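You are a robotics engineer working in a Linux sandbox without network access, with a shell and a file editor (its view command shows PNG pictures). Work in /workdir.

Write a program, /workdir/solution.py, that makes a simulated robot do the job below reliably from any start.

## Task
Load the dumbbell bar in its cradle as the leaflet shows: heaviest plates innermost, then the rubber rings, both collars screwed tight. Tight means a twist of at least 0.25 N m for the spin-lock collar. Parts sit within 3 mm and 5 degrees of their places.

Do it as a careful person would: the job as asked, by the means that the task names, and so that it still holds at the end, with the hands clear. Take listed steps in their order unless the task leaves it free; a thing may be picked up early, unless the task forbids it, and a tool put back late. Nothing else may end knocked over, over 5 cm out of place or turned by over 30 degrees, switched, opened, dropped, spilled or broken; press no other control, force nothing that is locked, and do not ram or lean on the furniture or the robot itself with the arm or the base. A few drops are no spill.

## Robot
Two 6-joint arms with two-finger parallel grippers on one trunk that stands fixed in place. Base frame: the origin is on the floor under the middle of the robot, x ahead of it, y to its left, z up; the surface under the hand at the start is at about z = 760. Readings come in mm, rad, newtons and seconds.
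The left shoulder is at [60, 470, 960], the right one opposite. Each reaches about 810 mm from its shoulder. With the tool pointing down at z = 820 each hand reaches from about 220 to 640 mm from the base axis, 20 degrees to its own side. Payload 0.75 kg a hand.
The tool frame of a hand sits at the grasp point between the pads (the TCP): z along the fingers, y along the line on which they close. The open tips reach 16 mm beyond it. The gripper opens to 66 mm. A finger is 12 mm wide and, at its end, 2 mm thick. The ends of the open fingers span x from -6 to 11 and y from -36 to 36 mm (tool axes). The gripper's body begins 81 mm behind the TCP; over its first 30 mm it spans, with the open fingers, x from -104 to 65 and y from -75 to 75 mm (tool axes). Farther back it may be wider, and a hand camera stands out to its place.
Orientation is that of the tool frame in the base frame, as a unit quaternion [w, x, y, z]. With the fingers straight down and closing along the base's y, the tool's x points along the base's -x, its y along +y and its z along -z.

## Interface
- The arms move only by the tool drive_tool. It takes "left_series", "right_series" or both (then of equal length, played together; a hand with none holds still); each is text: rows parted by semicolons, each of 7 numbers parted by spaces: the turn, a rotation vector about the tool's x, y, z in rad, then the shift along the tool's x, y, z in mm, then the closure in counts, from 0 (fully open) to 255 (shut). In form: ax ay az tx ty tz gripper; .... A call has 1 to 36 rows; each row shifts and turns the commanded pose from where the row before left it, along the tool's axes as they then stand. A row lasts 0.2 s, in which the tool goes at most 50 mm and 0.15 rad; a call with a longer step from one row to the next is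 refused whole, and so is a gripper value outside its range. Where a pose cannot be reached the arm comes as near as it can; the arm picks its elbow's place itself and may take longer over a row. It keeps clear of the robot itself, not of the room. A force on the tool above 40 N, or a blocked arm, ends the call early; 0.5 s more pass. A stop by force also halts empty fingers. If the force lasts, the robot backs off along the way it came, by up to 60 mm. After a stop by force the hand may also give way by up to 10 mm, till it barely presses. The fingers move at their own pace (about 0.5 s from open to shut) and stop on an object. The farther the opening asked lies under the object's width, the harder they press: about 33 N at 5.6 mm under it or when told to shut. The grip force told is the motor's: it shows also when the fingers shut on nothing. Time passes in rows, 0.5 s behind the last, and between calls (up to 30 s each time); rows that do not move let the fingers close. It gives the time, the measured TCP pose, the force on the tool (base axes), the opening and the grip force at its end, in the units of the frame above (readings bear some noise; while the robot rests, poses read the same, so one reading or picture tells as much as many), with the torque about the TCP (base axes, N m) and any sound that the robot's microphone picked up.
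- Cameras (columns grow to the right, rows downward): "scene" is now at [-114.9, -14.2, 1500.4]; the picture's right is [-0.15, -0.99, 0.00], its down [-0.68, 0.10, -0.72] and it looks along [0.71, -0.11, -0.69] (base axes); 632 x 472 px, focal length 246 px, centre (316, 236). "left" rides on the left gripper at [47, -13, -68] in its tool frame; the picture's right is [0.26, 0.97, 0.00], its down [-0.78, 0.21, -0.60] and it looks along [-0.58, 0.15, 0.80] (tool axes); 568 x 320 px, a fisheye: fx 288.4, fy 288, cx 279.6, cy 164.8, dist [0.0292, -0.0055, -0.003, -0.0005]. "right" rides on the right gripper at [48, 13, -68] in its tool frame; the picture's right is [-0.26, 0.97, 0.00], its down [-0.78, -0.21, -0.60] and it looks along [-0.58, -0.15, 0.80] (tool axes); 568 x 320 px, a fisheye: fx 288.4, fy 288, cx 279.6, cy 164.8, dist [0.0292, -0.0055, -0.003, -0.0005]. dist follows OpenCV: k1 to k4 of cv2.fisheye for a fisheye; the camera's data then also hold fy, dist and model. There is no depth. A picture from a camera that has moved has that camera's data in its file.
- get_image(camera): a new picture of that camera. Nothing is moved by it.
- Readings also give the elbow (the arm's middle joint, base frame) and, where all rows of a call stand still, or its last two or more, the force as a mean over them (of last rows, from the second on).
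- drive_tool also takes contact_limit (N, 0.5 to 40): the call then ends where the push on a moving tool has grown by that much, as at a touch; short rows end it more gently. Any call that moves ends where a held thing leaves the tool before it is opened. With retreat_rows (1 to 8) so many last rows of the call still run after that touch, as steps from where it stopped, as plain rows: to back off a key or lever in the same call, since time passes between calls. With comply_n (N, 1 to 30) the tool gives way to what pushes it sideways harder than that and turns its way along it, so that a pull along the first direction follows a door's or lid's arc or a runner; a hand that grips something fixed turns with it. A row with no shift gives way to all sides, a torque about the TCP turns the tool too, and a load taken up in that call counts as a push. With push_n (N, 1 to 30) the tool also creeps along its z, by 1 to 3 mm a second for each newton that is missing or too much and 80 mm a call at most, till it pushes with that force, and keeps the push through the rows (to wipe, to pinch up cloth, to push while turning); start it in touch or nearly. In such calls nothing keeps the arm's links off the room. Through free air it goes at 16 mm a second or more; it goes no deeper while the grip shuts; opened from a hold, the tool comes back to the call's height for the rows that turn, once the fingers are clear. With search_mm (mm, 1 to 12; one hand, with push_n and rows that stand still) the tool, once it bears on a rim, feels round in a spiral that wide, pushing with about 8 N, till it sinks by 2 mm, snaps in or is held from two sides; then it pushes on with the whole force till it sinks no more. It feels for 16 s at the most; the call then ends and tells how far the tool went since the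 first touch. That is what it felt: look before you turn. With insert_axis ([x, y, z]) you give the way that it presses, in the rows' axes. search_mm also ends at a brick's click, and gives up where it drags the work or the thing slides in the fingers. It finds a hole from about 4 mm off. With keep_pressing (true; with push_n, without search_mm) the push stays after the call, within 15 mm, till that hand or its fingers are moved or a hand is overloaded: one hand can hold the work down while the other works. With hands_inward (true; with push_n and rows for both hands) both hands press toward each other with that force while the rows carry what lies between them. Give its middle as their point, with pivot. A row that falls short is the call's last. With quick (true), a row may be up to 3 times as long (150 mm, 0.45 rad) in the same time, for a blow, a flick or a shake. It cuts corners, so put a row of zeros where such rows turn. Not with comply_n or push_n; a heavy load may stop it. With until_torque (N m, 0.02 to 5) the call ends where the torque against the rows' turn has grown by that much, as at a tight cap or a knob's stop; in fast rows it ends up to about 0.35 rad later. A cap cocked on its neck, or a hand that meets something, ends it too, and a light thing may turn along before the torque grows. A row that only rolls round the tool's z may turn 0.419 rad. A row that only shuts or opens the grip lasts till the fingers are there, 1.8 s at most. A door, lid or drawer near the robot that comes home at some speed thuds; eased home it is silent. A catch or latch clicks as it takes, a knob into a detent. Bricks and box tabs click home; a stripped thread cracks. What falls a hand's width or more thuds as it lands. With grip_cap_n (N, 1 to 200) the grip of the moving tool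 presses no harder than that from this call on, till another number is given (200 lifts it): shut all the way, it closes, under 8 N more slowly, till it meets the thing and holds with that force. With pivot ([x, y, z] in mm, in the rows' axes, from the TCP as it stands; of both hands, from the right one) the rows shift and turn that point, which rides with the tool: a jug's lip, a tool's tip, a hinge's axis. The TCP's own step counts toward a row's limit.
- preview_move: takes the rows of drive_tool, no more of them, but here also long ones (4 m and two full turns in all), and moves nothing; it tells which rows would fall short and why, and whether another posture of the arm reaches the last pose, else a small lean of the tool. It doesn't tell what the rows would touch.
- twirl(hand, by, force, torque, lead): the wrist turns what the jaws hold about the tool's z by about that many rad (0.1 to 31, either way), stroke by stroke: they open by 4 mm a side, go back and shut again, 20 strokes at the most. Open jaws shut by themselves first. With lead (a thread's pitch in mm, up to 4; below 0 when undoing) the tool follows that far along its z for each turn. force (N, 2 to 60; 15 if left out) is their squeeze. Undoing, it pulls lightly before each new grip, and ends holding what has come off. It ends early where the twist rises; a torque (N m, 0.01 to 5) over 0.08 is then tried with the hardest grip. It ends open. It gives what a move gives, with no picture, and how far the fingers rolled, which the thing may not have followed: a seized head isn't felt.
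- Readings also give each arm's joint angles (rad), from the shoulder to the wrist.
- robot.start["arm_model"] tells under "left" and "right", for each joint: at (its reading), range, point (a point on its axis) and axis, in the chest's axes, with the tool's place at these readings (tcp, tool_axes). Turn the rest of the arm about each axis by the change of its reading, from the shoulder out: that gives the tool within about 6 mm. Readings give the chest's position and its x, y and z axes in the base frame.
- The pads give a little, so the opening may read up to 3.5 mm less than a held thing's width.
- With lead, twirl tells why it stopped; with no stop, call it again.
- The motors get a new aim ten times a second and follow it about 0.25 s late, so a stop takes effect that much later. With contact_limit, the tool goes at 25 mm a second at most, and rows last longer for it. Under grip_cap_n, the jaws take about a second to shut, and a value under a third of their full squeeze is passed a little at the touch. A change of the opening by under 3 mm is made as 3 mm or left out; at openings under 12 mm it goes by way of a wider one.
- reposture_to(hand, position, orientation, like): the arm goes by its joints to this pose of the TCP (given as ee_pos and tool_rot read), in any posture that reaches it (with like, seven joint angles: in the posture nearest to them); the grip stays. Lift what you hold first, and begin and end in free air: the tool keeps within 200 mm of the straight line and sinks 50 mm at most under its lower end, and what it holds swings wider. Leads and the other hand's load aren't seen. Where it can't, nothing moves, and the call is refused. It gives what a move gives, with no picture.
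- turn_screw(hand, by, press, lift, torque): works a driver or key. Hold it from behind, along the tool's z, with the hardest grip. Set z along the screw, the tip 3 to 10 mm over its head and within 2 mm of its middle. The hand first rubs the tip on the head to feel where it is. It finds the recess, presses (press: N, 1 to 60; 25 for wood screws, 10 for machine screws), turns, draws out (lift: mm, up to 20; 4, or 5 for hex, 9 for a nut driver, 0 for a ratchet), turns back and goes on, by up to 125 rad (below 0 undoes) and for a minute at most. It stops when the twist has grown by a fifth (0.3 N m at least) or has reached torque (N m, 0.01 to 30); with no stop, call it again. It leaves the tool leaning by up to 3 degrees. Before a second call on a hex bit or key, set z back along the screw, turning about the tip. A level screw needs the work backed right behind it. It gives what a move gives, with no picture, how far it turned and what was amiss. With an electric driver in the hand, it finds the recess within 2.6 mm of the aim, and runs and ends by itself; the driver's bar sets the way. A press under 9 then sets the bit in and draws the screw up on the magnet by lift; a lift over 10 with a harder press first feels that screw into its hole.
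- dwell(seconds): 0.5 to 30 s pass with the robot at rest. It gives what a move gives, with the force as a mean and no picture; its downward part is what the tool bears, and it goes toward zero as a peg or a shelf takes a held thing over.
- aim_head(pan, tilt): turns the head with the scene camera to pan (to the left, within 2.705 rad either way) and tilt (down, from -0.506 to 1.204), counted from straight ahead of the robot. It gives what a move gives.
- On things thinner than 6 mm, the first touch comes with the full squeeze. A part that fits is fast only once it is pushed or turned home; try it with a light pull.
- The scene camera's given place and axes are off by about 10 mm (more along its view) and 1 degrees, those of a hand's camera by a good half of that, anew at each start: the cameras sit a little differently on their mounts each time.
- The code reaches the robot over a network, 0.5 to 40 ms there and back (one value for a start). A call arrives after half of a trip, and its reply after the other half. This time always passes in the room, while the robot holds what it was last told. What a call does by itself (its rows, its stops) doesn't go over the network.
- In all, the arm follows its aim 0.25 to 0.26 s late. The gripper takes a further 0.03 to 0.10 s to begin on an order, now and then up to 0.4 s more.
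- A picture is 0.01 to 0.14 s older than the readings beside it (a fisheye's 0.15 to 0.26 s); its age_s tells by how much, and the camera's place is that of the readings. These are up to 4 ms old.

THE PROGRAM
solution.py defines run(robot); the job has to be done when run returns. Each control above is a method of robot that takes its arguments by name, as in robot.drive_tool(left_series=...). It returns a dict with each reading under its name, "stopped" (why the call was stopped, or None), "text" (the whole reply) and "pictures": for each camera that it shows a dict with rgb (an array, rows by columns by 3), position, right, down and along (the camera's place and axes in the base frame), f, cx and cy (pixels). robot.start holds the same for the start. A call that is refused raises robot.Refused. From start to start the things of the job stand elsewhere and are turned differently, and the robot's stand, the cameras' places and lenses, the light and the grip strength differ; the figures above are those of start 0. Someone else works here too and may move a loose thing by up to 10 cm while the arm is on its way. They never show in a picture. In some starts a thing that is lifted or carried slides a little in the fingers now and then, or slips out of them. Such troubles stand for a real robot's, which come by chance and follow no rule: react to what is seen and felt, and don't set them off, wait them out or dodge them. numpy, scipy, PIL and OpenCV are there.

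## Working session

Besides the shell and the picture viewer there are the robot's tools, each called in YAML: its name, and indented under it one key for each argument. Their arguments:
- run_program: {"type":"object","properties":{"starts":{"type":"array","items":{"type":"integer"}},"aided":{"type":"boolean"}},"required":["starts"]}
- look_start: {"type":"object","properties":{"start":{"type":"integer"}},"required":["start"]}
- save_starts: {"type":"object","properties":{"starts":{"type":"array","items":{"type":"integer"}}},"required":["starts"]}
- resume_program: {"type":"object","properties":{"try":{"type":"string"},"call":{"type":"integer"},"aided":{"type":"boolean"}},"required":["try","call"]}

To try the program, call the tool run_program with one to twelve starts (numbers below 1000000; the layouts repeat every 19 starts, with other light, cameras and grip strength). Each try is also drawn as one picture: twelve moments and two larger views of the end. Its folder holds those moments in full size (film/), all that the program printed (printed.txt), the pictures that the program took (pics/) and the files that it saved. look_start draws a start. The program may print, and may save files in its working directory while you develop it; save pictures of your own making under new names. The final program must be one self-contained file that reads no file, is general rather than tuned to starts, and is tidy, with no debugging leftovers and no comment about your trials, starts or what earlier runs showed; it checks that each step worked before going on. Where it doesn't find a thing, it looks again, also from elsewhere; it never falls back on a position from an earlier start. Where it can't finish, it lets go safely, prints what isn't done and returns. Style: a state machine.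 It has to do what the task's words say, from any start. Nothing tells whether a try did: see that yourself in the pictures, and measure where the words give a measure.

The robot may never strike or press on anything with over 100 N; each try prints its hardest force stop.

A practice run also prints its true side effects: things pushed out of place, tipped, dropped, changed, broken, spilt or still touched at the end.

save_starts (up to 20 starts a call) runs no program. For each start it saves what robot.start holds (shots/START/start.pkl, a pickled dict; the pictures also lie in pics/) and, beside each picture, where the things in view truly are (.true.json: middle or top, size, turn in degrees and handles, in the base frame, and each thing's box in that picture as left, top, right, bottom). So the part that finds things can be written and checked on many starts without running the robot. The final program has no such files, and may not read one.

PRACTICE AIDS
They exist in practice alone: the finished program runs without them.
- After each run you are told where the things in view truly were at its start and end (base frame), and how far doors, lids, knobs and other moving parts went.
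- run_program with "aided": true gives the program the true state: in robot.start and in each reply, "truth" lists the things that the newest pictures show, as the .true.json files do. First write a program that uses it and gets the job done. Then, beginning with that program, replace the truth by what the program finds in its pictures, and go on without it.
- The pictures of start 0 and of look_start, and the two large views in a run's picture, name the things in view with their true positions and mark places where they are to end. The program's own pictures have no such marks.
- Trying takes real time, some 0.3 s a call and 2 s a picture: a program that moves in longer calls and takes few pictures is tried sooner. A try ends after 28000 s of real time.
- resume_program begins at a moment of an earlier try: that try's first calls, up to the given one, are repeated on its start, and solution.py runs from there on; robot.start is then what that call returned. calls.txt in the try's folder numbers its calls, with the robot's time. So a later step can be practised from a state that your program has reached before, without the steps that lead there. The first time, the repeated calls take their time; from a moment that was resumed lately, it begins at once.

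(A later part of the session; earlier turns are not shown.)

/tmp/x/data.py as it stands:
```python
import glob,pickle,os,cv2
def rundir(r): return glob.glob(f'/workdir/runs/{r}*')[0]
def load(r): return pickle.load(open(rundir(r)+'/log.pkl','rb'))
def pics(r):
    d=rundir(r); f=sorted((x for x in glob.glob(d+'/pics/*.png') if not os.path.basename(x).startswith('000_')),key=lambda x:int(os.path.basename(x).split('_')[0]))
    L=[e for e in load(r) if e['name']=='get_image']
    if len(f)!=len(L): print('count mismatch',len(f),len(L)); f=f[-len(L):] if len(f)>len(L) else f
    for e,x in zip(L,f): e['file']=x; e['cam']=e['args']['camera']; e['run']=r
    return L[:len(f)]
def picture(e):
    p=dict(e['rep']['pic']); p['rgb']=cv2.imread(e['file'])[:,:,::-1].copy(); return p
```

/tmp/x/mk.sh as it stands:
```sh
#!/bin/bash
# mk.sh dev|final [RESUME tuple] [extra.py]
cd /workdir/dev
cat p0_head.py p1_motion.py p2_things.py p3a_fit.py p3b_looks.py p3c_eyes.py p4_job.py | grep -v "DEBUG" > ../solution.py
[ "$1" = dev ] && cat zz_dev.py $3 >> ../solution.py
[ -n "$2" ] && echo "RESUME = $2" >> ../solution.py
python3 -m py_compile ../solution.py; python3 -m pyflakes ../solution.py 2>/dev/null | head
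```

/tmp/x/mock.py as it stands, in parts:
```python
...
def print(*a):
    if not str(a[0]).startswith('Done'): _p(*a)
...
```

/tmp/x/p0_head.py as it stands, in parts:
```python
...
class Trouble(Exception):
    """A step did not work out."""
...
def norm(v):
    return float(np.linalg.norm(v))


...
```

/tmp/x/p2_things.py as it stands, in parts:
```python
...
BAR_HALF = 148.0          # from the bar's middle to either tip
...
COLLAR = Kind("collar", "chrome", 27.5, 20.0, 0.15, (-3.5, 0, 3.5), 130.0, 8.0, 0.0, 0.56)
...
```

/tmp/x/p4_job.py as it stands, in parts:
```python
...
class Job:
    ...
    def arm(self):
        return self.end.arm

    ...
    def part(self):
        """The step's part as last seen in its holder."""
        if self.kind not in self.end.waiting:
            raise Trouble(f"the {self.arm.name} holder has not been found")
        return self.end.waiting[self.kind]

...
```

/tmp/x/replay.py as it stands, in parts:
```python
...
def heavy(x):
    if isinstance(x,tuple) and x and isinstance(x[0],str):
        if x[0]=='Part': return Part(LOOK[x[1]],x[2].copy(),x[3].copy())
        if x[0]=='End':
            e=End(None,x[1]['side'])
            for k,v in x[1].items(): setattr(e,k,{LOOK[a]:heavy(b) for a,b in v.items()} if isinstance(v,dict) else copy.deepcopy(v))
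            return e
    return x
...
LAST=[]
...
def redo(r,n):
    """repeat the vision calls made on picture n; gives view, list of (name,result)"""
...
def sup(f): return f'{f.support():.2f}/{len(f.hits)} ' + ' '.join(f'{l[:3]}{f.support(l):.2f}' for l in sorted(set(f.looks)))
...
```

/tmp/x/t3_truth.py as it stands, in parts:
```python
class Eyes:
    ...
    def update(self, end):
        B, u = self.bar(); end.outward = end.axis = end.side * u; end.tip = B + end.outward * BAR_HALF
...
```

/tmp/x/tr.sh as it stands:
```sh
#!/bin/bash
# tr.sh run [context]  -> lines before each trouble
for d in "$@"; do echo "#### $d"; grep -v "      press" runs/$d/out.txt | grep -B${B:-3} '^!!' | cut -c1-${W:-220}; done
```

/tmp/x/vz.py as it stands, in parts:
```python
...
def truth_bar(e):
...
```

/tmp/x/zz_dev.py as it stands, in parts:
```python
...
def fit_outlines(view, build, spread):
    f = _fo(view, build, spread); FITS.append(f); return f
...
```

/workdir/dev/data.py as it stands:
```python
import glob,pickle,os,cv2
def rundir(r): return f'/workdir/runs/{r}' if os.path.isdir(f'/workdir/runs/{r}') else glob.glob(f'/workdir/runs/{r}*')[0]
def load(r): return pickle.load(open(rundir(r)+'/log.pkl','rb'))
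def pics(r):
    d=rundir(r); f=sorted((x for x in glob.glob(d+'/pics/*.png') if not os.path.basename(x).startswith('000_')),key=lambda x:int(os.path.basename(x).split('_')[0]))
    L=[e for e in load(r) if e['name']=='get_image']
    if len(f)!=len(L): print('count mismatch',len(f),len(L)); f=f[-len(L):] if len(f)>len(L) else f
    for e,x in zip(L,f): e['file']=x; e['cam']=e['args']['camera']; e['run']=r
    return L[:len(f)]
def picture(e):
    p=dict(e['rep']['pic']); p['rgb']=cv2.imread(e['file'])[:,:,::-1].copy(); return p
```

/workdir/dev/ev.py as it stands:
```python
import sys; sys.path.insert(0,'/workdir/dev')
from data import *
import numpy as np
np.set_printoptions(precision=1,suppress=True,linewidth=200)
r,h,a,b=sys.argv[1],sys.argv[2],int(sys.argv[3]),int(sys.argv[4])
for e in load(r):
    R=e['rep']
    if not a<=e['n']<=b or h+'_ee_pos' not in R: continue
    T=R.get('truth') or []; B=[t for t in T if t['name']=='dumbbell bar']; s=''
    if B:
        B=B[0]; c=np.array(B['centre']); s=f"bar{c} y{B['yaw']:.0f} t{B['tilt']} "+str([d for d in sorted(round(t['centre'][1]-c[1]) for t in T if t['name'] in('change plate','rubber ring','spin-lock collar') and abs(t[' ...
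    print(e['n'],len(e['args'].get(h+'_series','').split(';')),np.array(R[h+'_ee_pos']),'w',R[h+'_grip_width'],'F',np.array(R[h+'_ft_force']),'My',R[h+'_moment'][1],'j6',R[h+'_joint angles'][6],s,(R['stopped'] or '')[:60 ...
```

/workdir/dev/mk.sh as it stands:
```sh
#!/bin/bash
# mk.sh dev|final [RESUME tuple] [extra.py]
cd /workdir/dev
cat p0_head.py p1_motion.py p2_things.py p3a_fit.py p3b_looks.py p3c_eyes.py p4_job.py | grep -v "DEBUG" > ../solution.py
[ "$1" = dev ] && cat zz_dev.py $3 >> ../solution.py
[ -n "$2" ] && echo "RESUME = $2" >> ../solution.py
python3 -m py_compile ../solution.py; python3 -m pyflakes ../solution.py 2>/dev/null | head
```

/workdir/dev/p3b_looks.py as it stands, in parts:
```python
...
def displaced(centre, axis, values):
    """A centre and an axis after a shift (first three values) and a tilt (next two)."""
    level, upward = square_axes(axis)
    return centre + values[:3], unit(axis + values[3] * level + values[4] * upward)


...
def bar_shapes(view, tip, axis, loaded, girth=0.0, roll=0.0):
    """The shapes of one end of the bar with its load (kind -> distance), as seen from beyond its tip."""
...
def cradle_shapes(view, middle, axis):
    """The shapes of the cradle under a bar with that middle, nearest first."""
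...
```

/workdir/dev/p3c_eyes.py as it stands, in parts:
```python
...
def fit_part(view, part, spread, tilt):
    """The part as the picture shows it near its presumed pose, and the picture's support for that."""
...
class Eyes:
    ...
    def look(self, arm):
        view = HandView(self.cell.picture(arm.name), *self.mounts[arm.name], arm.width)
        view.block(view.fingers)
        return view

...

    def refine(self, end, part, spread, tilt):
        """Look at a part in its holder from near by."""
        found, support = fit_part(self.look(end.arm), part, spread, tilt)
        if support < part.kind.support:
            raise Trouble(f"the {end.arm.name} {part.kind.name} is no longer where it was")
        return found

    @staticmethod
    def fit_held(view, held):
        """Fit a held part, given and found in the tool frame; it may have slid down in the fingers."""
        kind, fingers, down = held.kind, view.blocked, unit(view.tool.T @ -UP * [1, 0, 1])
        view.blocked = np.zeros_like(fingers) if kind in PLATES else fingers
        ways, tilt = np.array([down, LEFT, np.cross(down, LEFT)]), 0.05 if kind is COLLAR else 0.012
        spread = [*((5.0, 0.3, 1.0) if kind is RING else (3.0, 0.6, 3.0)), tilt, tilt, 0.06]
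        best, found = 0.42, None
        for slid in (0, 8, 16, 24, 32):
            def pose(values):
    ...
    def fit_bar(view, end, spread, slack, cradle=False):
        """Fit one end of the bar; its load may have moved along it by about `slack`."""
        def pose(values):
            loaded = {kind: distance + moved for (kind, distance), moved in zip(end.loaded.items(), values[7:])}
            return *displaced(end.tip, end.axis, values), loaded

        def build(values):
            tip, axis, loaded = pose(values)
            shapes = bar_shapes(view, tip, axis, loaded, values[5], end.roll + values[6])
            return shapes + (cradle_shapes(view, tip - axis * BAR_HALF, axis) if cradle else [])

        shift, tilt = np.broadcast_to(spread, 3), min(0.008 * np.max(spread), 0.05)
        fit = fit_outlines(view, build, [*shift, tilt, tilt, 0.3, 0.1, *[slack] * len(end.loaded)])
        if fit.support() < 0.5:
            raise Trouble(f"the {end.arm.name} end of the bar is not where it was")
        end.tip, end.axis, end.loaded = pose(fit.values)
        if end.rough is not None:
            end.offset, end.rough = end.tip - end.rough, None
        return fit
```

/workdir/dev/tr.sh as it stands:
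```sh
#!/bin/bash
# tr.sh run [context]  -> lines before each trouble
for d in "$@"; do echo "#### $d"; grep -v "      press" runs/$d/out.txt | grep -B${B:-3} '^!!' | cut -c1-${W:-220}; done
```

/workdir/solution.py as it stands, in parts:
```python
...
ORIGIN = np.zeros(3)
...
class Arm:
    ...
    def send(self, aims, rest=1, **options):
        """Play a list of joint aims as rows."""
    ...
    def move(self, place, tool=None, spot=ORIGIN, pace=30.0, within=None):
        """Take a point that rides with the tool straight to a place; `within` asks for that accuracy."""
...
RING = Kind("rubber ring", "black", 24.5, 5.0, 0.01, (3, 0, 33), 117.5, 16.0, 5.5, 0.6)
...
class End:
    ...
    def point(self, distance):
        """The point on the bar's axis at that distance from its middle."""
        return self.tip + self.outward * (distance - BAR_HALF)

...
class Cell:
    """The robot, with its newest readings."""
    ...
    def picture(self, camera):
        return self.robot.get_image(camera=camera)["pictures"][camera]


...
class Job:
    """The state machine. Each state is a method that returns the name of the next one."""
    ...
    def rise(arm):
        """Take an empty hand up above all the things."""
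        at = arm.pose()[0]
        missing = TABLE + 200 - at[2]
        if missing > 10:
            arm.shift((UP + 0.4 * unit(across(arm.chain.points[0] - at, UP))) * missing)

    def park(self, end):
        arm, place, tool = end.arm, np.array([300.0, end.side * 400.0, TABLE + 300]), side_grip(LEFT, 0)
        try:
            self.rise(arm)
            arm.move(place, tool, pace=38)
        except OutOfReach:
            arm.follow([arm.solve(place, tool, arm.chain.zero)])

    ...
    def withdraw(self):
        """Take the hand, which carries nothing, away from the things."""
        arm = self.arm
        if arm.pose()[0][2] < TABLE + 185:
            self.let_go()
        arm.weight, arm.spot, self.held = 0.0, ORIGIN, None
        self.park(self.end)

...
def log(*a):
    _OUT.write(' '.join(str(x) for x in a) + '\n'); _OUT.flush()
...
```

```bash
cd /workdir; grep -h '^!! TROUBLE' runs/028_*/out.txt | sed 's/|.*//' | sort | uniq -c | sort -rn; W=200 B=6 dev/tr.sh 028_start17 | sed -E 's/ \| part.*//' | head -50
```

```text
      7 !! TROUBLE the collar does not show on the bar 
      4 !! TROUBLE the rubber ring stays 8 mm from its place 
      4 !! TROUBLE the right rubber ring is not to be seen 
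      4 !! TROUBLE the left collar is no longer where it was 
      3 !! TROUBLE the right arm was stopped: stopped in row 2 (right hand): the arm was blocked; the commanded pose is now the measured one 
      3 !! TROUBLE the left arm was stopped: stopped in row 1 (left hand): the force on the tool passed its limit at 40 N (the readings are from after the stop); the commanded pose is now the measured one 
      2 !! TROUBLE the rubber ring has slid in the fingers 
      2 !! TROUBLE the rubber ring does not go onto the bar 
      1 !! TROUBLE the right rubber ring is no longer where it was 
      1 !! TROUBLE the right collar is no longer where it was 
      1 !! TROUBLE the right arm was stopped: stopped in row 5 (right hand): the held thing left the tool; the commanded pose is now the measured one 
      1 !! TROUBLE the right arm was stopped: stopped in row 5 (right hand): the arm was blocked; the commanded pose is now the measured one 
      1 !! TROUBLE the right arm was stopped: stopped in row 1 (right hand): the force on the tool passed its limit at 40 N (the readings are from after the stop); the commanded pose is now the measured one 
      1 !! TROUBLE the right arm was stopped: stopped in row 1 (right hand): the arm was blocked; the commanded pose is now the measured one 
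      1 !! TROUBLE the right arm cannot reach [ 568. -171.  927.] 
      1 !! TROUBLE the left rubber ring is no longer where it was 
      1 !! TROUBLE the fingers missed the rubber ring 
      1 !! TROUBLE the collar is stiff 4 mm from its place 
      1 !! TROUBLE the 0.25 kg plate has slid in the fingers 
#### 028_start17
   find #415 moved [14.5 -6.  -1.7] err [  7.3 -21.9  -3.1] n [ -5.1 -56.8   0.6] | 0.89/95 gre0.86 met0.86
== call 415 t=537 real=847 grasp right 0.25 kg plate
   refine #417 moved [ 6.3 18.2  0.7] err [13.6 -3.6 -2.4] n [ -8.4 -56.4   0.8] | 0.84/121 gre0.74 met0.91
   refine #420 moved [-0.3 -1.   0.5] err [13.3 -4.6 -2. ] n [-10.8 -55.9   3.2] | 0.71/144 gre0.71 met0.69
== call 422 t=546 real=855 lift right 0.25 kg plate
   held #424 w=9.7 [ 2.3 -0.1 27.4] n [-0.1  0.   0.4] err [10.7 -0.7  4.6] | 0.73/162 gre0.71 met0.72 ; 0.74/161 gre0.72 met0.75 ; 0.61/144 gre0.54 met0.70 ; 0.37/116 gre0.19 met0.64 ; 0.49/88 gre0.3
!! TROUBLE the 0.25 kg plate has slid in the fingers
--
== call 573 t=717 real=1128 sight_bar right rubber ring
   bar #575 moved [  8.9 -12.8   1. ] err [-0.8 -8.7 -5.5] ax [ -2.8 -56.8   3.2] slack [2.1 3.1 2.8 2.3] true [2. 2. 2. 2.] | 0.86/577 bla0.61 blu0.96 gre0.95 met0.81 red0.89 rib0.36 thr0.87 yel0.96
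== call 575 t=720 real=1139 find right rubber ring
   find #577 moved [ 8.1 14.2 -0.8] err [  8.6 -22.6  -1.3] n [ -5.  -56.8   0.6] | 0.69/86 bla0.89 met0.53 ; 0.53/86 bla0.26 met0.67
== call 577 t=727 real=1145 grasp right rubber ring
   refine #579 NONE | 0.72/105 bla0.46 met0.93
!! TROUBLE the right rubber ring is no longer where it was
--
   bar #589 moved [-0.5 -4.9 10.2] err [-2.6 -7.  -6.9] ax [ -1.5 -56.9   3.4] slack [1.4 2.6 2.4 1.9] true [2. 2. 2. 2.] | 0.84/581 bla0.44 blu0.93 gre0.93 met0.81 red0.91 rib0.36 thr0.84 yel0.96
== call 589 t=744 real=1163 find right rubber ring
   find #591 moved [-3.5  0.3  0.3] err [  5.1 -22.3  -1. ] n [ -5.1 -56.8   0.9] | 0.70/86 bla0.91 met0.53 ; 0.49/86 bla0.11 met0.70
== call 591 t=749 real=1168 grasp right rubber ring
   refine #593 moved [-13.4  22.8  15.2] err [-8.3  0.6 14.3] n [ -6.5 -56.6   0.9] | 0.90/111 bla0.82 met0.95
   refine #596 moved [0.9 3.5 0.4] err [-7.4  4.1 14.7] n [ -6.9 -56.6   1.1] | 0.62/120 bla0.68 met0.51
!! TROUBLE the fingers missed the rubber ring
```

```bash
cd /workdir/dev; export OMP_NUM_THREADS=1 OPENBLAS_NUM_THREADS=1; python3 - <<'E'
s=open('p3c_eyes.py').read()
old=s[s.index('        """Fit one end of the bar; its load'):s.index("        if end.rough is not None:")]
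new='''        """Fit one end of the bar; each gap in its load may have changed by about `slack`."""
        def pose(values):
            distances = np.array(list(end.loaded.values())) + np.cumsum(values[7:])
            return *displaced(end.tip, end.axis, values), dict(zip(end.loaded, distances))

        def fit_rolled(roll):
            def build(values):
                tip, axis, loaded = pose(values)
                shapes = bar_shapes(view, tip, axis, loaded, values[5], roll + values[6])
                return shapes + (cradle_shapes(view, tip - axis * BAR_HALF, axis) if cradle else [])

            shift, tilt = np.broadcast_to(spread, 3), min(0.008 * np.max(spread), 0.05)
            fit = fit_outlines(view, build, [*shift, tilt, tilt, 0.3, 0.1, *[slack] * len(end.loaded)])
            fit.values[6] += roll
            return fit

        fit = fit_rolled(end.roll)
        if COLLAR in end.loaded and fit.support(COLLAR.look) < 0.55:
            fit = max(fit, fit_rolled(end.roll + 0.35), fit_rolled(end.roll - 0.35), key=lambda other: other.merit)
        if fit.support() < 0.5:
            raise Trouble(f"the {end.arm.name} end of the bar is not where it was")
        (end.tip, end.axis, end.loaded), end.roll = pose(fit.values), fit.values[6]
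'''
s=s.replace(old,new)
old=s[s.index("        found, support = fit_part(self.look(end.arm), part, spread, tilt)"):s.index("    @staticmethod\n    def fit_held")]
new='''        view = self.look(end.arm)
        for wider in (1, 2.5):
            found, support = fit_part(view, part, np.multiply(spread, wider), tilt)
            if support > part.kind.support:
                return found
        raise Trouble(f"the {end.arm.name} {part.kind.name} is no longer where it was")

'''
s=s.replace(old,new)
open('p3c_eyes.py','w').write(s)
E
cat > r4.py <<'E'
from replay import *
def bar(r,n):
    v,e,out=redo(r,n); rec,res=out[-1]; tb=truth_bar(e)
    if isinstance(res,str): return f'{r} {n} {res}'
    old=heavy(rec['after'][1]); sl=lambda d:np.array([x-k.home for k,x in d.items()])
    return f"{r[4:]} {n} {e['tag']} new {sl(res.loaded)} old {sl(old.loaded)} true {sl(tb[2])} dtip {res.tip-old.tip} {sup(max((f for f,_ in LAST[-3:] if len(f.values)>6),key=lambda f:f.merit))}"
if __name__=='__main__':
    for a in sys.argv[1:]:
        r,ns=a.split(':')
        for n in map(int,ns.split(',')): print(bar(r,n))
E
time python3 r4.py 028_start6:1017,1031,1033,1039,1055,1147,1149 028_start1:521,524 ; grep -n "stiff" -B3 ../runs/028_start3/out.txt | cut -c1-220
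```

```text
start6 1017 sight_bar collar new [ 6.2 10.9 14.  15.1 15.4] old [-1.3  2.9  6.   7.   7.3] true [ 7.  11.  14.  16.  16.5] dtip [0.3 7.8 0.7] 0.91/561 bla0.76 blu0.95 gre0.95 met0.91 red0.89 rib0.07 yel0.96
start6 1031 aim collar new [ 2.2  8.2 11.6 13.5 15.3] old [-2.3  2.8  6.5  6.   7.8] true [ 7.  11.  14.  16.  16.5] dtip [0.2 6.8 0.7] 0.92/248 bla0.90 blu0.94 gre0.79 met0.70 red0.91 yel0.95
start6 1033 aim collar new [-1.   5.   8.8  8.9 11. ] old [-2.8  2.7  6.1  5.6  7.8] true [ 7.  11.  14.  16.  16.5] dtip [0.1 3.1 0. ] 0.87/232 bla0.87 blu0.92 gre0.94 met0.43 red0.87 yel0.94
start6 1039 aim collar new [-3.8  1.3  4.8  4.3  6.4] old [-3.   2.8  5.9  5.6  7.8] true [ 7.  11.  14.  16.  16.5] dtip [-0.9 -0.8 -0.7] 0.77/187 bla0.43 blu0.91 gre0.92 met0.39 red0.80 yel0.93
start6 1055 sight_bar collar new [ 5.9 10.5 13.8 14.9 15.  18.8] old [-2.1  2.   5.1  6.1  6.2  9.6] true [ 7.  11.  14.  15.  16.5] dtip [0.2 8.4 0.9] 0.77/641 bla0.75 blu0.93 chr0.24 gre0.94 met0.85 red0.87 yel0.95
start6 1147 take_collar collar new [ 6.3 10.3 11.8 12.   7.9  4.8] old [ 6.7  9.6 11.1 10.7  4.2  0.8] true [ 6.  10.  10.  11.  12.5] dtip [0.1 0.6 0.2] 0.85/497 blu0.97 chr0.50 gre0.93 met0.87 red0.65 yel0.97
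start6 1149 take_collar collar new [ 7.5 10.5 10.9 11.2  6.1  4. ] old [ 7.2 10.6 10.7 10.8  4.2  4. ] true [ 6.  10.  10.  11.  12.5] dtip [0.  0.2 0.1] 0.76/441 blu0.90 chr0.42 gre0.94 met0.79 red0.46 yel0.96
start1 521 sight_bar rubber ring new [3.1 4.7 5.1 6.6 9.1] old [2.9 4.4 4.9 6.5 9. ] true [3.  4.  5.  7.  9.5] dtip [ 0.  -0.2 -0.1] 0.87/599 bla0.77 blu0.90 gre0.94 met0.92 red0.76 rib0.08 thr0.75 yel0.95
start1 524 push rubber ring new [-0.6  2.4  4.   5.   8.9] old [-0.6  3.   4.5  5.4  9.2] true [3.  4.  5.  7.  9.5] dtip [-0.   0.3  0.1] 0.95/525 bla0.94 blu0.97 gre0.96 met0.80 red0.94 yel0.97
469-      roll #915 40 w=54.5 twist=0.29 lag=-33 F=[3.1, 2.1, -0.4] | part [525, 150, 850] y180 t90 bar [524, 20, 850] y-90 t0 cradle [525, 20, 812] y-90 t0 holder [358, 220, 797] y-90 t0
470-      roll #916 48 w=54.5 twist=0.45 lag=-50 F=[2.1, 2.3, 0.1] | part [525, 150, 850] y180 t90 bar [524, 20, 850] y-90 t1 cradle [525, 20, 812] y-90 t0 holder [358, 220, 797] y-90 t0
471-   bar #919 moved [-1.3  0.2 -0.5] err [-7.1 -3.2 -2.4] ax [ 2.7 56.9  1.4] slack [-0.1  0.   0.4  0.7 -0.5  4.2] true [ 0.   0.   0.   0.  -0.5  0. ] | 0.78/536 bla0.43 blu0.95 chr0.39 gre0.94 met0.83 red0.94 yel0.9
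472:!! TROUBLE the collar is stiff 4 mm from its place | part [525, 150, 850] y180 t90 bar [525, 20, 850] y-90 t0 cradle [525, 20, 812] y-90 t0 holder [358, 220, 797] y-90 t0
real	0m31.146s
user	0m30.571s
sys	0m0.572s
```

```bash
cd /workdir/dev; python3 - <<'E'
import glob,pickle,os,numpy as np
np.set_printoptions(precision=1,suppress=True)
n=0
for d in sorted(glob.glob('/workdir/runs/02[58]*')):
    if not os.path.exists(d+'/vis.pkl'): continue
    for x in pickle.load(open(d+'/vis.pkl','rb')):
        if x['name']=='fit_held' and x['out'] and 'ring' not in x['tag']:
            dd=x['out'][2]-x['args'][1][2]; n+=x['tag'].startswith('lift')
            if np.linalg.norm(dd)>(5 if x['tag'].startswith('lift') else 2): print(os.path.basename(d),x['n'],x['tag'],dd)
print(n)
E
python3 ev.py 025_start14 right 189 193 | cut -c1-150;  python3 ev.py 025_start2 left 126 130 | cut -c1-150; python3 ev.py 028_start2 right 70 78 | cut -c1-150; python3 - <<'E'
import sys; sys.path.insert(0,'/workdir/dev')
from data import *
for e in load('028_start2'):
    if e['n'] in (76,77): print(e['rep']['text'][:900]); print(e['args'])
E
```

```text
025_start11 202 lift 0.75 kg plate [ 6.1 -0.4  1.5]
025_start11 206 aim 0.75 kg plate [ 4.8 -0.  -5.4]
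025_start14 192 lift 0.75 kg plate [11.1 -0.7 28. ]
025_start2 129 lift 0.75 kg plate [18.8  0.5 19.1]
025_start8 35 lift 1 kg plate [ 2.4 -0.7 -4.9]
028_start11 335 aim 0.5 kg plate [ 1.  -2.1  1. ]
028_start17 85 lift 1 kg plate [-5.3 -0.9 -1.9]
028_start17 424 lift 0.25 kg plate [-1.7 -0.1 -5.6]
028_start6 282 aim 0.5 kg plate [1.3 0.1 5.7]
028_start6 493 aim 0.25 kg plate [ 2.1 -0.   1.1]
162
189 2 [ 316.4 -169.3  863.6] w 37.7 F [0.3 0.6 2.2] My 0.09 j6 1.122 bar[474. -80. 850.] y-90 t0 [-81, 81, 91] 
190 4 [ 316.1 -169.3  862.5] w 10.0 F [1.1 0.7 6.3] My 0.25 j6 1.131 bar[474. -80. 850.] y-90 t0 [-81, 81, 91] 
191 5 [ 317.3 -166.   894. ] w 9.6 F [ 1.  -0.3 -5.5] My -0.09 j6 1.101 bar[474. -80. 850.] y-90 t0 [-81, 81, 91] 
193 1 [ 319.5 -166.7  893.9] w 10.0 F [1.7 3.4 4. ] My 0.17 j6 1.091 bar[474. -80. 850.] y-90 t0 [-81, 81, 91] 
126 2 [347.4  97.1 864.5] w 37.9 F [-3.4  6.4  0. ] My 0.0 j6 1.689 bar[525.  20. 850.] y-90 t0 [-81, 81] 
127 4 [347.3  97.2 863.9] w 9.8 F [-1.9  6.1 -0.2] My -0.03 j6 1.689 bar[525.  20. 850.] y-90 t0 [-81, 81] 
128 5 [349.5  96.2 891.2] w 9.8 F [ 1.4 -1.5 -5.3] My -0.11 j6 1.623 bar[525.  20. 850.] y-90 t0 [-81, 81] 
130 1 [350.2  96.2 890.7] w 9.8 F [ 2.8 -6.3 -1.7] My 0.02 j6 1.611 bar[525.  20. 850.] y-90 t0 [-81, 81] 
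71 3 [ 357.1 -207.9  877. ] w 38.0 F [-2.6 -2.7  2.7] My 0.0 j6 1.705 bar[525.  20. 850.] y-90 t0 [81] 
72 4 [ 357. -206.  877.] w 9.8 F [-1.7 -2.1 -0.7] My -0.12 j6 1.707 bar[525.  20. 850.] y-90 t0 [81] 
73 5 [ 358.8 -206.2  900.5] w 9.8 F [  0.8   1.5 -16.5] My -0.03 j6 1.597 bar[525.  20. 850.] y-90 t0 [81] 
75 5 [ 359.3 -207.2  971.6] w 9.8 F [  1.4   2.8 -14.7] My -0.11 j6 1.375 bar[525.  20. 850.] y-90 t0 [81] 
76 9 [ 521.8 -174.8  980.2] w 9.8 F [ -7.8  -6.6 -11. ] My -0.13 j6 0.942 bar[525.  20. 850.] y-90 t0 [-192, 81] 
77 6 [ 527.3 -168.9  919.5] w 0.0 F [-0.5  0.5  2.3] My 0.13 j6 1.073 bar[525.  20. 850.] y-90 t0 [81] stopped in row 5 (right hand): the held thing l
78 2 [ 526.8 -168.6  919.1] w 0.0 F [-0.9 -1.5 -2.6] My 0.0 j6 1.07 bar[525.  20. 850.] y-90 t0 [81] 
time_s: 115.3
left_ee_pos: [294.9, 397.6, 1064.9]
left_tool_rot: [0.004, -0.001, 1.0, -0.004]
left_ft_force: [2.3, -0.5, 0.0]
left_moment: [-0.03, -0.04, 0.0]
left_grip_width: 49.9
left_gripper_force: 0.1
left_joint angles: [0.297, -0.38, 0.0, 1.939, 0.003, 1.574, 0.297]
left_elbow: [6.0, 485.9, 1261.0]
right_ee_pos: [521.8, -174.8, 980.2]
right_tool_rot: [0.304, 0.001, 0.953, 0.002]
right_ft_force: [-7.8, -6.6, -11.0]
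right_moment: [0.09, -0.13, 0.1]
right_grip_width: 9.8
right_gripper_force: 33.4
right_joint angles: [0.705, 0.37, 0.0, 1.454, -0.503, 0.885, 0.942]
right_elbow: [185.0, -364.1, 1218.0]
right joints allow a turn about the tool's z of: [2.094, -4.014]
chest position: [0.0, -0.0, 959.9]
chest axes: [[1.0, 0.0, -0.0002], [0.0, 1.0, 0.0001], [0.0002, -0.0001, 1.0]]
head pan, tilt: [-0.002, 0.798]
{'right_series': '-0.000104 0.007007 -0.015827 -12.007192 7.229827 19.250291 255; -0.004372 -0.001837 -0.004439 -16.916652 4.657504 11.501383 255; -0.004349 -0.001804 -0.004420 -16.909885 4.520258 11.490809 255; -0.004323 -0.001777 -0.004401 -16.903107 4.382906 11.478564 255; -0.004292 -0.001755 -0.004381 -16.894996 4.244853 11.464821 255; 0.005437 0.003837 -0.004372 -15.775830 2.166866 11.446261 255; -0.004513 -0.001231 -0.004350 -16.836777 4.133252 11.309185 255; -0.004493 -0.001358 -0.004329 -16.821972 3.991563 11.281829 255; 0.000000 0.000000 0.000000 0.000000 0.000000 0.000000 255'}
time_s: 116.8
left_ee_pos: [294.9, 397.6, 1064.9]
left_tool_rot: [0.004, -0.001, 1.0, -0.004]
left_ft_force: [2.4, -0.8, -0.3]
left_moment: [-0.04, -0.01, -0.02]
left_grip_width: 49.9
left_gripper_force: 0.0
left_joint angles: [0.297, -0.38, 0.0, 1.939, 0.003, 1.574, 0.297]
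left_elbow: [6.0, 485.9, 1261.0]
right_ee_pos: [527.3, -168.9, 919.5]
right_tool_rot: [0.313, -0.002, 0.95, 0.01]
right_ft_force: [-0.5, 0.5, 2.3]
right_moment: [-0.09, 0.13, -0.1]
right_grip_width: 0.0
right_gripper_force: 26.1
right_joint angles: [0.705, 0.452, 0.0, 1.545, -0.599, 0.712, 1.073]
right_elbow: [200.2, -349.9, 1204.2]
right joints allow a turn about the tool's z of: [1.92, -4.014]
chest position: [-0.2, -0.0, 959.9]
chest axes: [[1.0, 0.0, 0.0], [0.0, 1.0, 0.0], [0.0, 0.0, 1.0]]
head pan, tilt: [-0.002, 0.798]
stopped in row 5 (right hand): the held thing left the tool; the commanded pose is now the mea
{'right_series': '0.000540 0.002189 -0.006947 13.116977 -0.743819 16.382893 255; -0.000078 0.002569 -0.001242 10.446452 0.216518 14.158937 255; -0.000026 0.002618 -0.001194 10.441946 0.204984 14.188747 255; 0.000033 0.002671 -0.001147 10.433552 0.191748 14.216945 255; 0.000100 0.002706 -0.001102 10.421732 0.177245 14.243084 255; 0.000000 0.000000 0.000000 0.000000 0.000000 0.000000 255'}
```

```bash
cd /workdir/dev; cat > ex8.py <<'E'

# drop experiment
import random
_call = Cell.call
DROP = dict(rows=None)
def call(self, control, **a):
    if control == 'drive_tool' and DROP['rows'] is not None:
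        key = [k for k in a if k.endswith('_series')][0]; rows = a[key].split('; '); out = []
        for r in rows:
            DROP['rows'] -= 1
            out.append(r if DROP['rows'] >= 0 else r.rsplit(' ', 1)[0] + f" {DROP['closure']}")
        a[key] = '; '.join(out)
    return _call(self, control, **a)
Cell.call = call
_carry = Job.carry
def carry(self):
    arm, kind = self.arm, self.kind
    rnd = random.Random(int(self.cell.reply['time_s'] * 1000) + int(self.end.tip[0] * 1000))
    n = rnd.randint(2, 27); DROP.update(rows=n, closure=int((66 - (55 if kind is COLLAR else kind.thickness + 2)) / 0.259))
    with suppress(Trouble):
        _carry(self)
        arm.move(self.end.point(BAR_HALF + kind.thickness / 2 + 8), self.line[1], arm.spot, pace=8)
    DROP['rows'] = None; arm.closure = DROP['closure']; arm.weight = 0
    at = arm.pose(arm.spot)[0]; arm.spot = ORIGIN; self.held = None
    with suppress(Trouble): arm.send([], rest=15)
    name = {RING: 'rubber ring', COLLAR: 'spin-lock collar'}.get(kind, 'change plate')
    c = [t for t in self.cell.robot.truth if t['name'] == name and abs(t['size'][0] - 2 * kind.radius) < 2]
    t = min(c, key=lambda t: norm(t['centre'] - at)) if c else None
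    log('DROP', arm.name, kind.look, 'row', n, 'from', self.part.centre, 'tip', self.end.tip, '->', t and (t['centre'], t['yaw'], t['tilt']))
    self.rise(arm)
    self.park(self.end); self.cell.picture('scene')
    self.steps.pop(0); self.troubles = 0
    if not self.steps: return None
    self.end, self.kind = self.steps[0]
    return 'find' if self.end.rough is None else 'sight_bar'
Job.carry = carry
def give_up(self):
    with suppress(Trouble): self.withdraw()
    self.steps.pop(0); self.troubles = 0
    if not self.steps: return None
    self.end, self.kind = self.steps[0]
    return 'find'
Job.give_up = give_up
TRIES = 1
E
./mk.sh dev "" ex8.py; tail -3 ../solution.py
```

```text
    return 'find'
Job.give_up = give_up
TRIES = 1
```

run_program:
  starts: [0,1,13,17]
  aided: true

```text
start 0: the program ran to its end; ended at 369 s after 252 calls; force stops 0; side effects: none; picture: runs/029_start0/film.png
truly, at the start (base frame, mm): change plate middle [348.0, 327.0, 815.0], turned 88.0 degrees; change plate middle [348.0, 235.0, 833.0], turned 87.0 degrees; rubber ring middle [349.0, 189.0, 794.0], turned 88.0 degrees; change plate middle [349.0, 143.0, 803.0], turned 88.0 degrees; change plate middle [349.0, 97.0, 825.0], turned 87.0 degrees; change plate middle [355.0, -65.0, 825.0], turned 172.0 degrees; rubber ring middle [355.0, -111.0, 794.0], turned 172.0 degrees; change plate middle [355.0, -157.0, 803.0], turned 172.0 degrees; change plate middle [355.0, -203.0, 833.0], turned 170.0 degrees; change plate middle [355.0, -295.0, 815.0], turned 172.0 degrees; spin-lock collar middle [348.0, 281.0, 796.0], turned -89.0 degrees; spin-lock collar middle [355.0, -249.0, 796.0], turned -91.0 degrees; plate holder middle [358.0, -180.0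, 797.0], turned -90.0 degrees; dumbbell bar middle [525.0, 20.0, 850.0], turned -90.0 degrees; plate holder middle [352.0, 212.0, 797.0], turned -90.0 degrees; loading cradle middle [525.0, 20.0, 812.0], turned -90.0 degrees
truly, at the end (base frame, mm): change plate middle [465.0, 182.0, 807.0], turned 180.0 degrees; change plate middle [349.0, 182.0, 824.0], turned -89.0 degrees; change plate middle [348.0, 140.0, 803.0], turned -92.0 degrees; change plate middle [350.0, 96.0, 826.0], turned -4.0 degrees; change plate middle [356.0, -65.0, 825.0], turned -101.0 degrees; rubber ring middle [594.0, -263.0, 771.0], turned -5.0 degrees; change plate middle [519.0, -188.0, 795.0], turned 135.0 degrees; change plate middle [524.0, -144.0, 823.0], turned -108.0 degrees; change plate middle [619.0, -304.0, 765.0], turned 162.0 degrees; spin-lock collar middle [538.0, 201.0, 770.0], turned -136.0 degrees; spin-lock collar middle [353.0, -249.0, 796.0], turned -92.0 degrees; plate holder middle [351.0, 212.0, 797.0], turned -90.0 degrees; plate holder middle [356.0, -180.0, 797.0], turned -90.0 degrees; table box left latch middle [637.0, -377.0, 879.0], turned to 148.0 degrees (shut 0.0, open 150.0); teal t-shirt middle [398.0, -685.0, 790.0], its own corners (two of the hem, then the upper outer ends) [[321.0, -665.0, 762.0], [387.0, -714.0, 765.0], [386.0, -771.0, 761.0], [343.0, -596.0, 761.0]], the middle of its top edge [497.0, -710.0, 769.0], 18% lying open; storage box middle [640.0, -550.0, 840.0], turned -89.0 degrees
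truly, parts that move: table box left latch turns from 0 (shut) to 150 (open) degrees: 148 at the start, 148 to 148 on the way, 148 at the end
Trouble in find: the left 0.25 kg plate is not to be seen
Trouble in find: the left 0.25 kg plate is not to be seen
Trouble in find: the left rubber ring is not to be seen
Trouble in find: the left rubber ring is not to be seen
Trouble in sight_bar: the right end of the bar is not where it was
Trouble in sight_bar: the right end of the bar is not where it was

start 1: the program ran to its end; ended at 411 s after 281 calls; force stops 3, the hardest at 58 N; side effects: none; picture: runs/029_start1/film.png
truly, at the start (base frame, mm): change plate middle [300.0, 384.0, 815.0], turned 86.0 degrees; change plate middle [296.0, 292.0, 833.0], turned 86.0 degrees; rubber ring middle [294.0, 246.0, 794.0], turned 86.0 degrees; change plate middle [293.0, 200.0, 803.0], turned 86.0 degrees; change plate middle [291.0, 154.0, 825.0], turned 86.0 degrees; change plate middle [305.0, -15.0, 825.0], turned 172.0 degrees; rubber ring middle [305.0, -61.0, 794.0], turned 172.0 degrees; change plate middle [305.0, -107.0, 803.0], turned 172.0 degrees; change plate middle [305.0, -153.0, 833.0], turned 170.0 degrees; change plate middle [305.0, -245.0, 815.0], turned 172.0 degrees; spin-lock collar middle [298.0, 338.0, 796.0], turned -92.0 degrees; spin-lock collar middle [305.0, -199.0, 796.0], turned -91.0 degrees; plate holder middle [308.0, -130.0, 797.0], turned -90.0 degrees; dumbbell bar middle [475.0, 70.0, 850.0], turned -90.0 degrees; plate holder middle [298.0, 269.0, 797.0], turned -92.0 degrees; loading cradle middle [475.0, 70.0, 812.0], turned -90.0 degrees
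truly, at the end (base frame, mm): change plate middle [507.0, 280.0, 806.0], turned 0.0 degrees; change plate middle [298.0, 292.0, 834.0], turned 143.0 degrees; rubber ring middle [292.0, 227.0, 790.0], turned -93.0 degrees; change plate middle [294.0, 200.0, 803.0], turned -110.0 degrees; change plate middle [278.0, 104.0, 786.0], turned 88.0 degrees; change plate middle [698.0, -105.0, 816.0], turned -15.0 degrees; rubber ring middle [306.0, -60.0, 794.0], turned -92.0 degrees; change plate middle [306.0, -86.0, 805.0], turned -90.0 degrees; change plate middle [308.0, -202.0, 834.0], turned 90.0 degrees; change plate middle [307.0, -250.0, 816.0], turned 100.0 degrees; spin-lock collar middle [480.0, 207.0, 770.0], turned -104.0 degrees; spin-lock collar middle [306.0, -200.0, 796.0], turned -94.0 degrees; plate holder middle [299.0, 270.0, 797.0], turned -92.0 degrees; table box left latch middle [587.0, -327.0, 879.0], turned to 148.0 degrees (shut 0.0, open 150.0); teal t-shirt middle [348.0, -635.0, 790.0], its own corners (two of the hem, then the upper outer ends) [[271.0, -615.0, 762.0], [337.0, -664.0, 765.0], [336.0, -721.0, 761.0], [293.0, -546.0, 761.0]], the middle of its top edge [447.0, -660.0, 769.0], 18% lying open; storage box middle [590.0, -500.0, 840.0], turned -89.0 degrees
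truly, parts that move: table box left latch turns from 0 (shut) to 150 (open) degrees: 148 at the start, 148 to 148 on the way, 148 at the end
Trouble in grasp: the right arm was stopped: stopped in row 4 (right hand): the force on the tool passed its limit at 58 N (the readings are from after the stop); the commanded pose is now the measured one
Trouble in grasp: the right arm was stopped: stopped in row 4 (right hand): the force on the tool passed its limit at 40 N (the readings are from after the stop); the commanded pose is now the measured one
Trouble in find: the left 0.25 kg plate is not to be seen
Trouble in find: the left 0.25 kg plate is not to be seen
Trouble in grasp: the left arm was stopped: stopped in row 3 (left hand): the force on the tool passed its limit at 40 N (the readings are from after the stop); the commanded pose is now the measured one
Trouble in lift: the rubber ring has slid in the fingers
Trouble in find: the right rubber ring is not to be seen
Trouble in grasp: the right rubber ring is no longer where it was
Trouble in find: the right collar is not to be seen
Trouble in find: the right collar is not to be seen

start 13: the program ran to its end; ended at 386 s after 258 calls; force stops 0; side effects: none; picture: runs/029_start13/film.png
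truly, at the start (base frame, mm): change plate middle [295.0, 227.0, 815.0], turned 87.0 degrees; change plate middle [294.0, 135.0, 833.0], turned 87.0 degrees; rubber ring middle [294.0, 89.0, 794.0], turned 87.0 degrees; change plate middle [293.0, 43.0, 803.0], turned 87.0 degrees; change plate middle [293.0, -3.0, 825.0], turned 87.0 degrees; change plate middle [305.0, -165.0, 825.0], turned 172.0 degrees; rubber ring middle [305.0, -211.0, 794.0], turned 172.0 degrees; change plate middle [305.0, -257.0, 803.0], turned 172.0 degrees; change plate middle [305.0, -303.0, 833.0], turned 170.0 degrees; change plate middle [305.0, -395.0, 815.0], turned 172.0 degrees; spin-lock collar middle [295.0, 181.0, 796.0], turned -90.0 degrees; spin-lock collar middle [305.0, -349.0, 796.0], turned -91.0 degrees; plate holder middle [297.0, 112.0, 797.0], turned -91.0 degrees; dumbbell bar middle [475.0, -80.0, 850.0], turned -90.0 degrees; loading cradle middle [475.0, -80.0, 812.0], turned -90.0 degrees; plate holder middle [308.0, -280.0, 797.0], turned -90.0 degrees
truly, at the end (base frame, mm): change plate middle [483.0, 92.0, 806.0], turned 92.0 degrees; change plate middle [507.0, 73.0, 824.0], turned -8.0 degrees; rubber ring middle [408.0, 69.0, 785.0], turned 65.0 degrees; change plate middle [363.0, 111.0, 771.0], turned -56.0 degrees; change plate middle [411.0, 54.0, 816.0], turned -3.0 degrees; change plate middle [475.0, -251.0, 815.0], turned -93.0 degrees; rubber ring middle [354.0, -227.0, 794.0], turned 179.0 degrees; change plate middle [878.0, -422.0, 765.0], turned -151.0 degrees; change plate middle [858.0, -332.0, 824.0], turned -168.0 degrees; change plate middle [1019.0, -293.0, 807.0], turned -171.0 degrees; spin-lock collar middle [285.0,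 184.0, 796.0], turned -91.0 degrees; spin-lock collar middle [303.0, -363.0, 795.0], turned 92.0 degrees; plate holder middle [308.0, -280.0, 797.0], turned -90.0 degrees; table box left latch middle [587.0, -477.0, 879.0], turned to 148.0 degrees (shut 0.0, open 150.0); plate holder middle [282.0, 115.0, 797.0], turned -95.0 degrees; dumbbell bar middle [477.0, -82.0, 850.0], turned -92.0 degrees
truly, parts that move: table box left latch turns from 0 (shut) to 150 (open) degrees: 148 at the start, 148 to 148 on the way, 148 at the end
Trouble in carry: the left arm was stopped: stopped in row 3 (left hand): the held thing left the tool; the commanded pose is now the measured one
Trouble in sight_bar: the left end of the bar is not where it was
Trouble in sight_bar: the left end of the bar is not where it was
Trouble in sight_bar: the left end of the bar is not where it was

start 17: the program ran to its end; ended at 433 s after 293 calls; force stops 0; side effects: db blue right on the floor; db red right on the floor; db blue right was dropped, not set down; db collar left was dropped, not set down; db red right was dropped, not set down; picture: runs/029_start17/film.png
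truly, at the start (base frame, mm): change plate middle [355.0, 285.0, 815.0], turned 88.0 degrees; change plate middle [355.0, 193.0, 833.0], turned 87.0 degrees; rubber ring middle [355.0, 147.0, 794.0], turned 88.0 degrees; change plate middle [355.0, 101.0, 803.0], turned 88.0 degrees; change plate middle [355.0, 55.0, 825.0], turned 88.0 degrees; change plate middle [350.0, -118.0, 825.0], turned 171.0 degrees; rubber ring middle [349.0, -164.0, 794.0], turned 171.0 degrees; change plate middle [348.0, -210.0, 803.0], turned 171.0 degrees; change plate middle [347.0, -256.0, 833.0], turned 169.0 degrees; change plate middle [345.0, -348.0, 815.0], turned 171.0 degrees; spin-lock collar middle [355.0, 239.0, 796.0], turned -89.0 degrees; spin-lock collar middle [346.0, -302.0, 796.0], turned -92.0 degrees; plate holder middle [358.0, 170.0, 797.0], turned -90.0 degrees; dumbbell bar middle [525.0, -30.0, 850.0], turned -90.0 degrees; plate holder middle [350.0, -233.0, 797.0], turned -91.0 degrees; loading cradle middle [525.0, -30.0, 812.0], turned -90.0 degrees
truly, at the end (base frame, mm): 
truly, parts that move: table box left latch turns from 0 (shut) to 150 (open) degrees: 148 at the start, 148 to 148 on the way, 148 at the end
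Trouble in grasp: the right rubber ring is no longer where it was
Trouble in grasp: the right collar is no longer where it was
```

```bash
cd /workdir; grep -h DROP runs/029_*/out.txt | sed -E 's/DROP //' | cut -c1-150 | sort -k4,4n
```

```text
left blue row 2 from [351.3  93.4 828. ] tip [526.  168.4 845. ] -> ([350.0, 96.0, 825.0], 81.0, 90)
left blue row 2 from [360.7  75.7 821.4] tip [519.7 120.3 856.5] -> None
left red row 2 from [290.8 281.8 834.8] tip [480.1 217.8 847.6] -> ([298.0, 292.0, 833.0], 85.0, 90)
right black row 2 from [ 358.4 -168.2  799. ] tip [ 519.9 -179.6  831.8] -> None
right chrome row 2 from [ 303.4 -353.1  796.3] tip [ 471.8 -223.2  848.9] -> ([303.0, -363.0, 795.0], 92.0, 159)
left red row 3 from [351.4 232.  835.8] tip [526.  168.4 845. ] -> ([349.0, 182.0, 824.0], -89.0, 25)
right blue row 3 from [359.8 -61.7 829.7] tip [ 526.1 -125.5  841.6] -> ([354.0, -65.0, 826.0], 0.0, 90)
right green row 3 from [ 309.8 -108.2  804.5] tip [475.5 -78.1 844.8] -> ([306.0, -86.0, 805.0], -90.0, 36)
left blue row 5 from [283.6 143.8 827.3] tip [480.1 217.8 847.6] -> ([287.0, 189.0, 835.0], 96.0, 143)
right red row 5 from [ 308.6 -155.2  835.8] tip [475.9 -79.4 846.9] -> ([305.0, -202.0, 834.0], 89.0, 143)
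right red row 6 from [ 359.7 -262.5  837.1] tip [ 524.1 -185.3  845.5] -> None
right black row 7 from [ 299.1 -210.2  793.3] tip [ 471.9 -223.   848.9] -> ([354.0, -227.0, 794.0], 179.0, 90)
right blue row 9 from [ 364.4 -122.1  831.3] tip [ 524.1 -185.3  845.5] -> ([311.0, -101.0, 794.0], 9.0, 31)
left blue row 10 from [296.4  16.7 817.8] tip [471.9  68.8 855. ] -> ([418.0, 53.0, 817.0], -3.0, 90)
left chrome row 10 from [363.5 237.5 803.3] tip [519.1 119.6 855.4] -> None
right green row 10 from [ 300.9 -256.5  802.3] tip [ 476.5 -223.5  848.5] -> ([363.0, 111.0, 771.0], -56.0, 170)
right red row 10 from [ 301.1 -300.8  832.9] tip [ 476.5 -223.5  848.5] -> ([466.0, 77.0, 824.0], -92.0, 90)
right yellow row 10 from [ 306.5 -394.2  816.2] tip [ 476.5 -223.5  848.5] -> ([483.0, 92.0, 806.0], 2.0, 90)
left red row 11 from [362.3 213.6 830.4] tip [519.7 120.3 856.5] -> ([647.0, 33.0, 776.0], 43.0, 10)
left black row 12 from [364.7 169.6 792.2] tip [519.7 120.3 856.5] -> None
left yellow row 12 from [353.7 300.8 812.9] tip [519.7 120.3 856.5] -> ([712.0, 153.0, 806.0], 168.0, 90)
right blue row 12 from [308.4 -15.4 828.1] tip [475.9 -79.4 846.9] -> ([698.0, -105.0, 816.0], -15.0, 90)
right yellow row 12 from [ 360.  -297.2  816.7] tip [ 526.1 -125.5  841.6] -> None
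left yellow row 14 from [301.6 380.7 817.4] tip [480.1 217.8 847.6] -> ([504.0, 280.0, 807.0], 0.0, 90)
right green row 16 from [ 366.9 -216.7  806.6] tip [ 524.1 -185.3  845.5] -> None
left green row 19 from [357.1 121.6 803.3] tip [519.7 120.3 856.5] -> None
right blue row 19 from [ 301.8 -163.3  825.5] tip [ 476.5 -223.5  848.5] -> ([481.0, -269.0, 817.0], 178.0, 90)
left green row 20 from [286.1  64.4 796.8] tip [471.9  68.8 855. ] -> ([363.0, 111.0, 771.0], -56.0, 170)
right chrome row 20 from [ 338.4 -297.3  796. ] tip [ 521.1 -177.5  830.8] -> None
left black row 21 from [285.3 111.2 787. ] tip [471.9  68.8 855. ] -> ([464.0, 78.0, 873.0], -110.0, 63)
right yellow row 21 from [ 351.1 -354.7  814.8] tip [ 524.1 -185.3  845.5] -> None
left chrome row 22 from [346.  278.6 794.9] tip [523.6 170.2 847.1] -> ([538.0, 201.0, 770.0], -136.0, 0)
right red row 23 from [ 360.7 -199.9  837.3] tip [ 526.1 -125.5  841.6] -> ([524.0, -142.0, 824.0], -91.0, 84)
left chrome row 24 from [296.4 343.3 793.7] tip [479.5 219.1 848.2] -> ([480.0, 207.0, 770.0], -104.0, 0)
right black row 24 from [ 359.5 -106.3  798. ] tip [ 524.5 -123.7  842. ] -> ([594.0, -263.0, 771.0], -5.0, 159)
left yellow row 25 from [351.4 326.2 816.5] tip [526.  168.4 845. ] -> ([466.0, 182.0, 807.0], -177.0, 90)
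left red row 27 from [295.  152.4 827.2] tip [471.9  68.8 855. ] -> ([466.0, 76.0, 824.0], -91.0, 89)
left yellow row 27 from [295.4 250.1 810.4] tip [471.9  68.8 855. ] -> ([481.0, 92.0, 807.0], -178.0, 90)
right green row 27 from [ 360.4 -152.4  807.3] tip [ 524.3 -123.6  841.9] -> None
```

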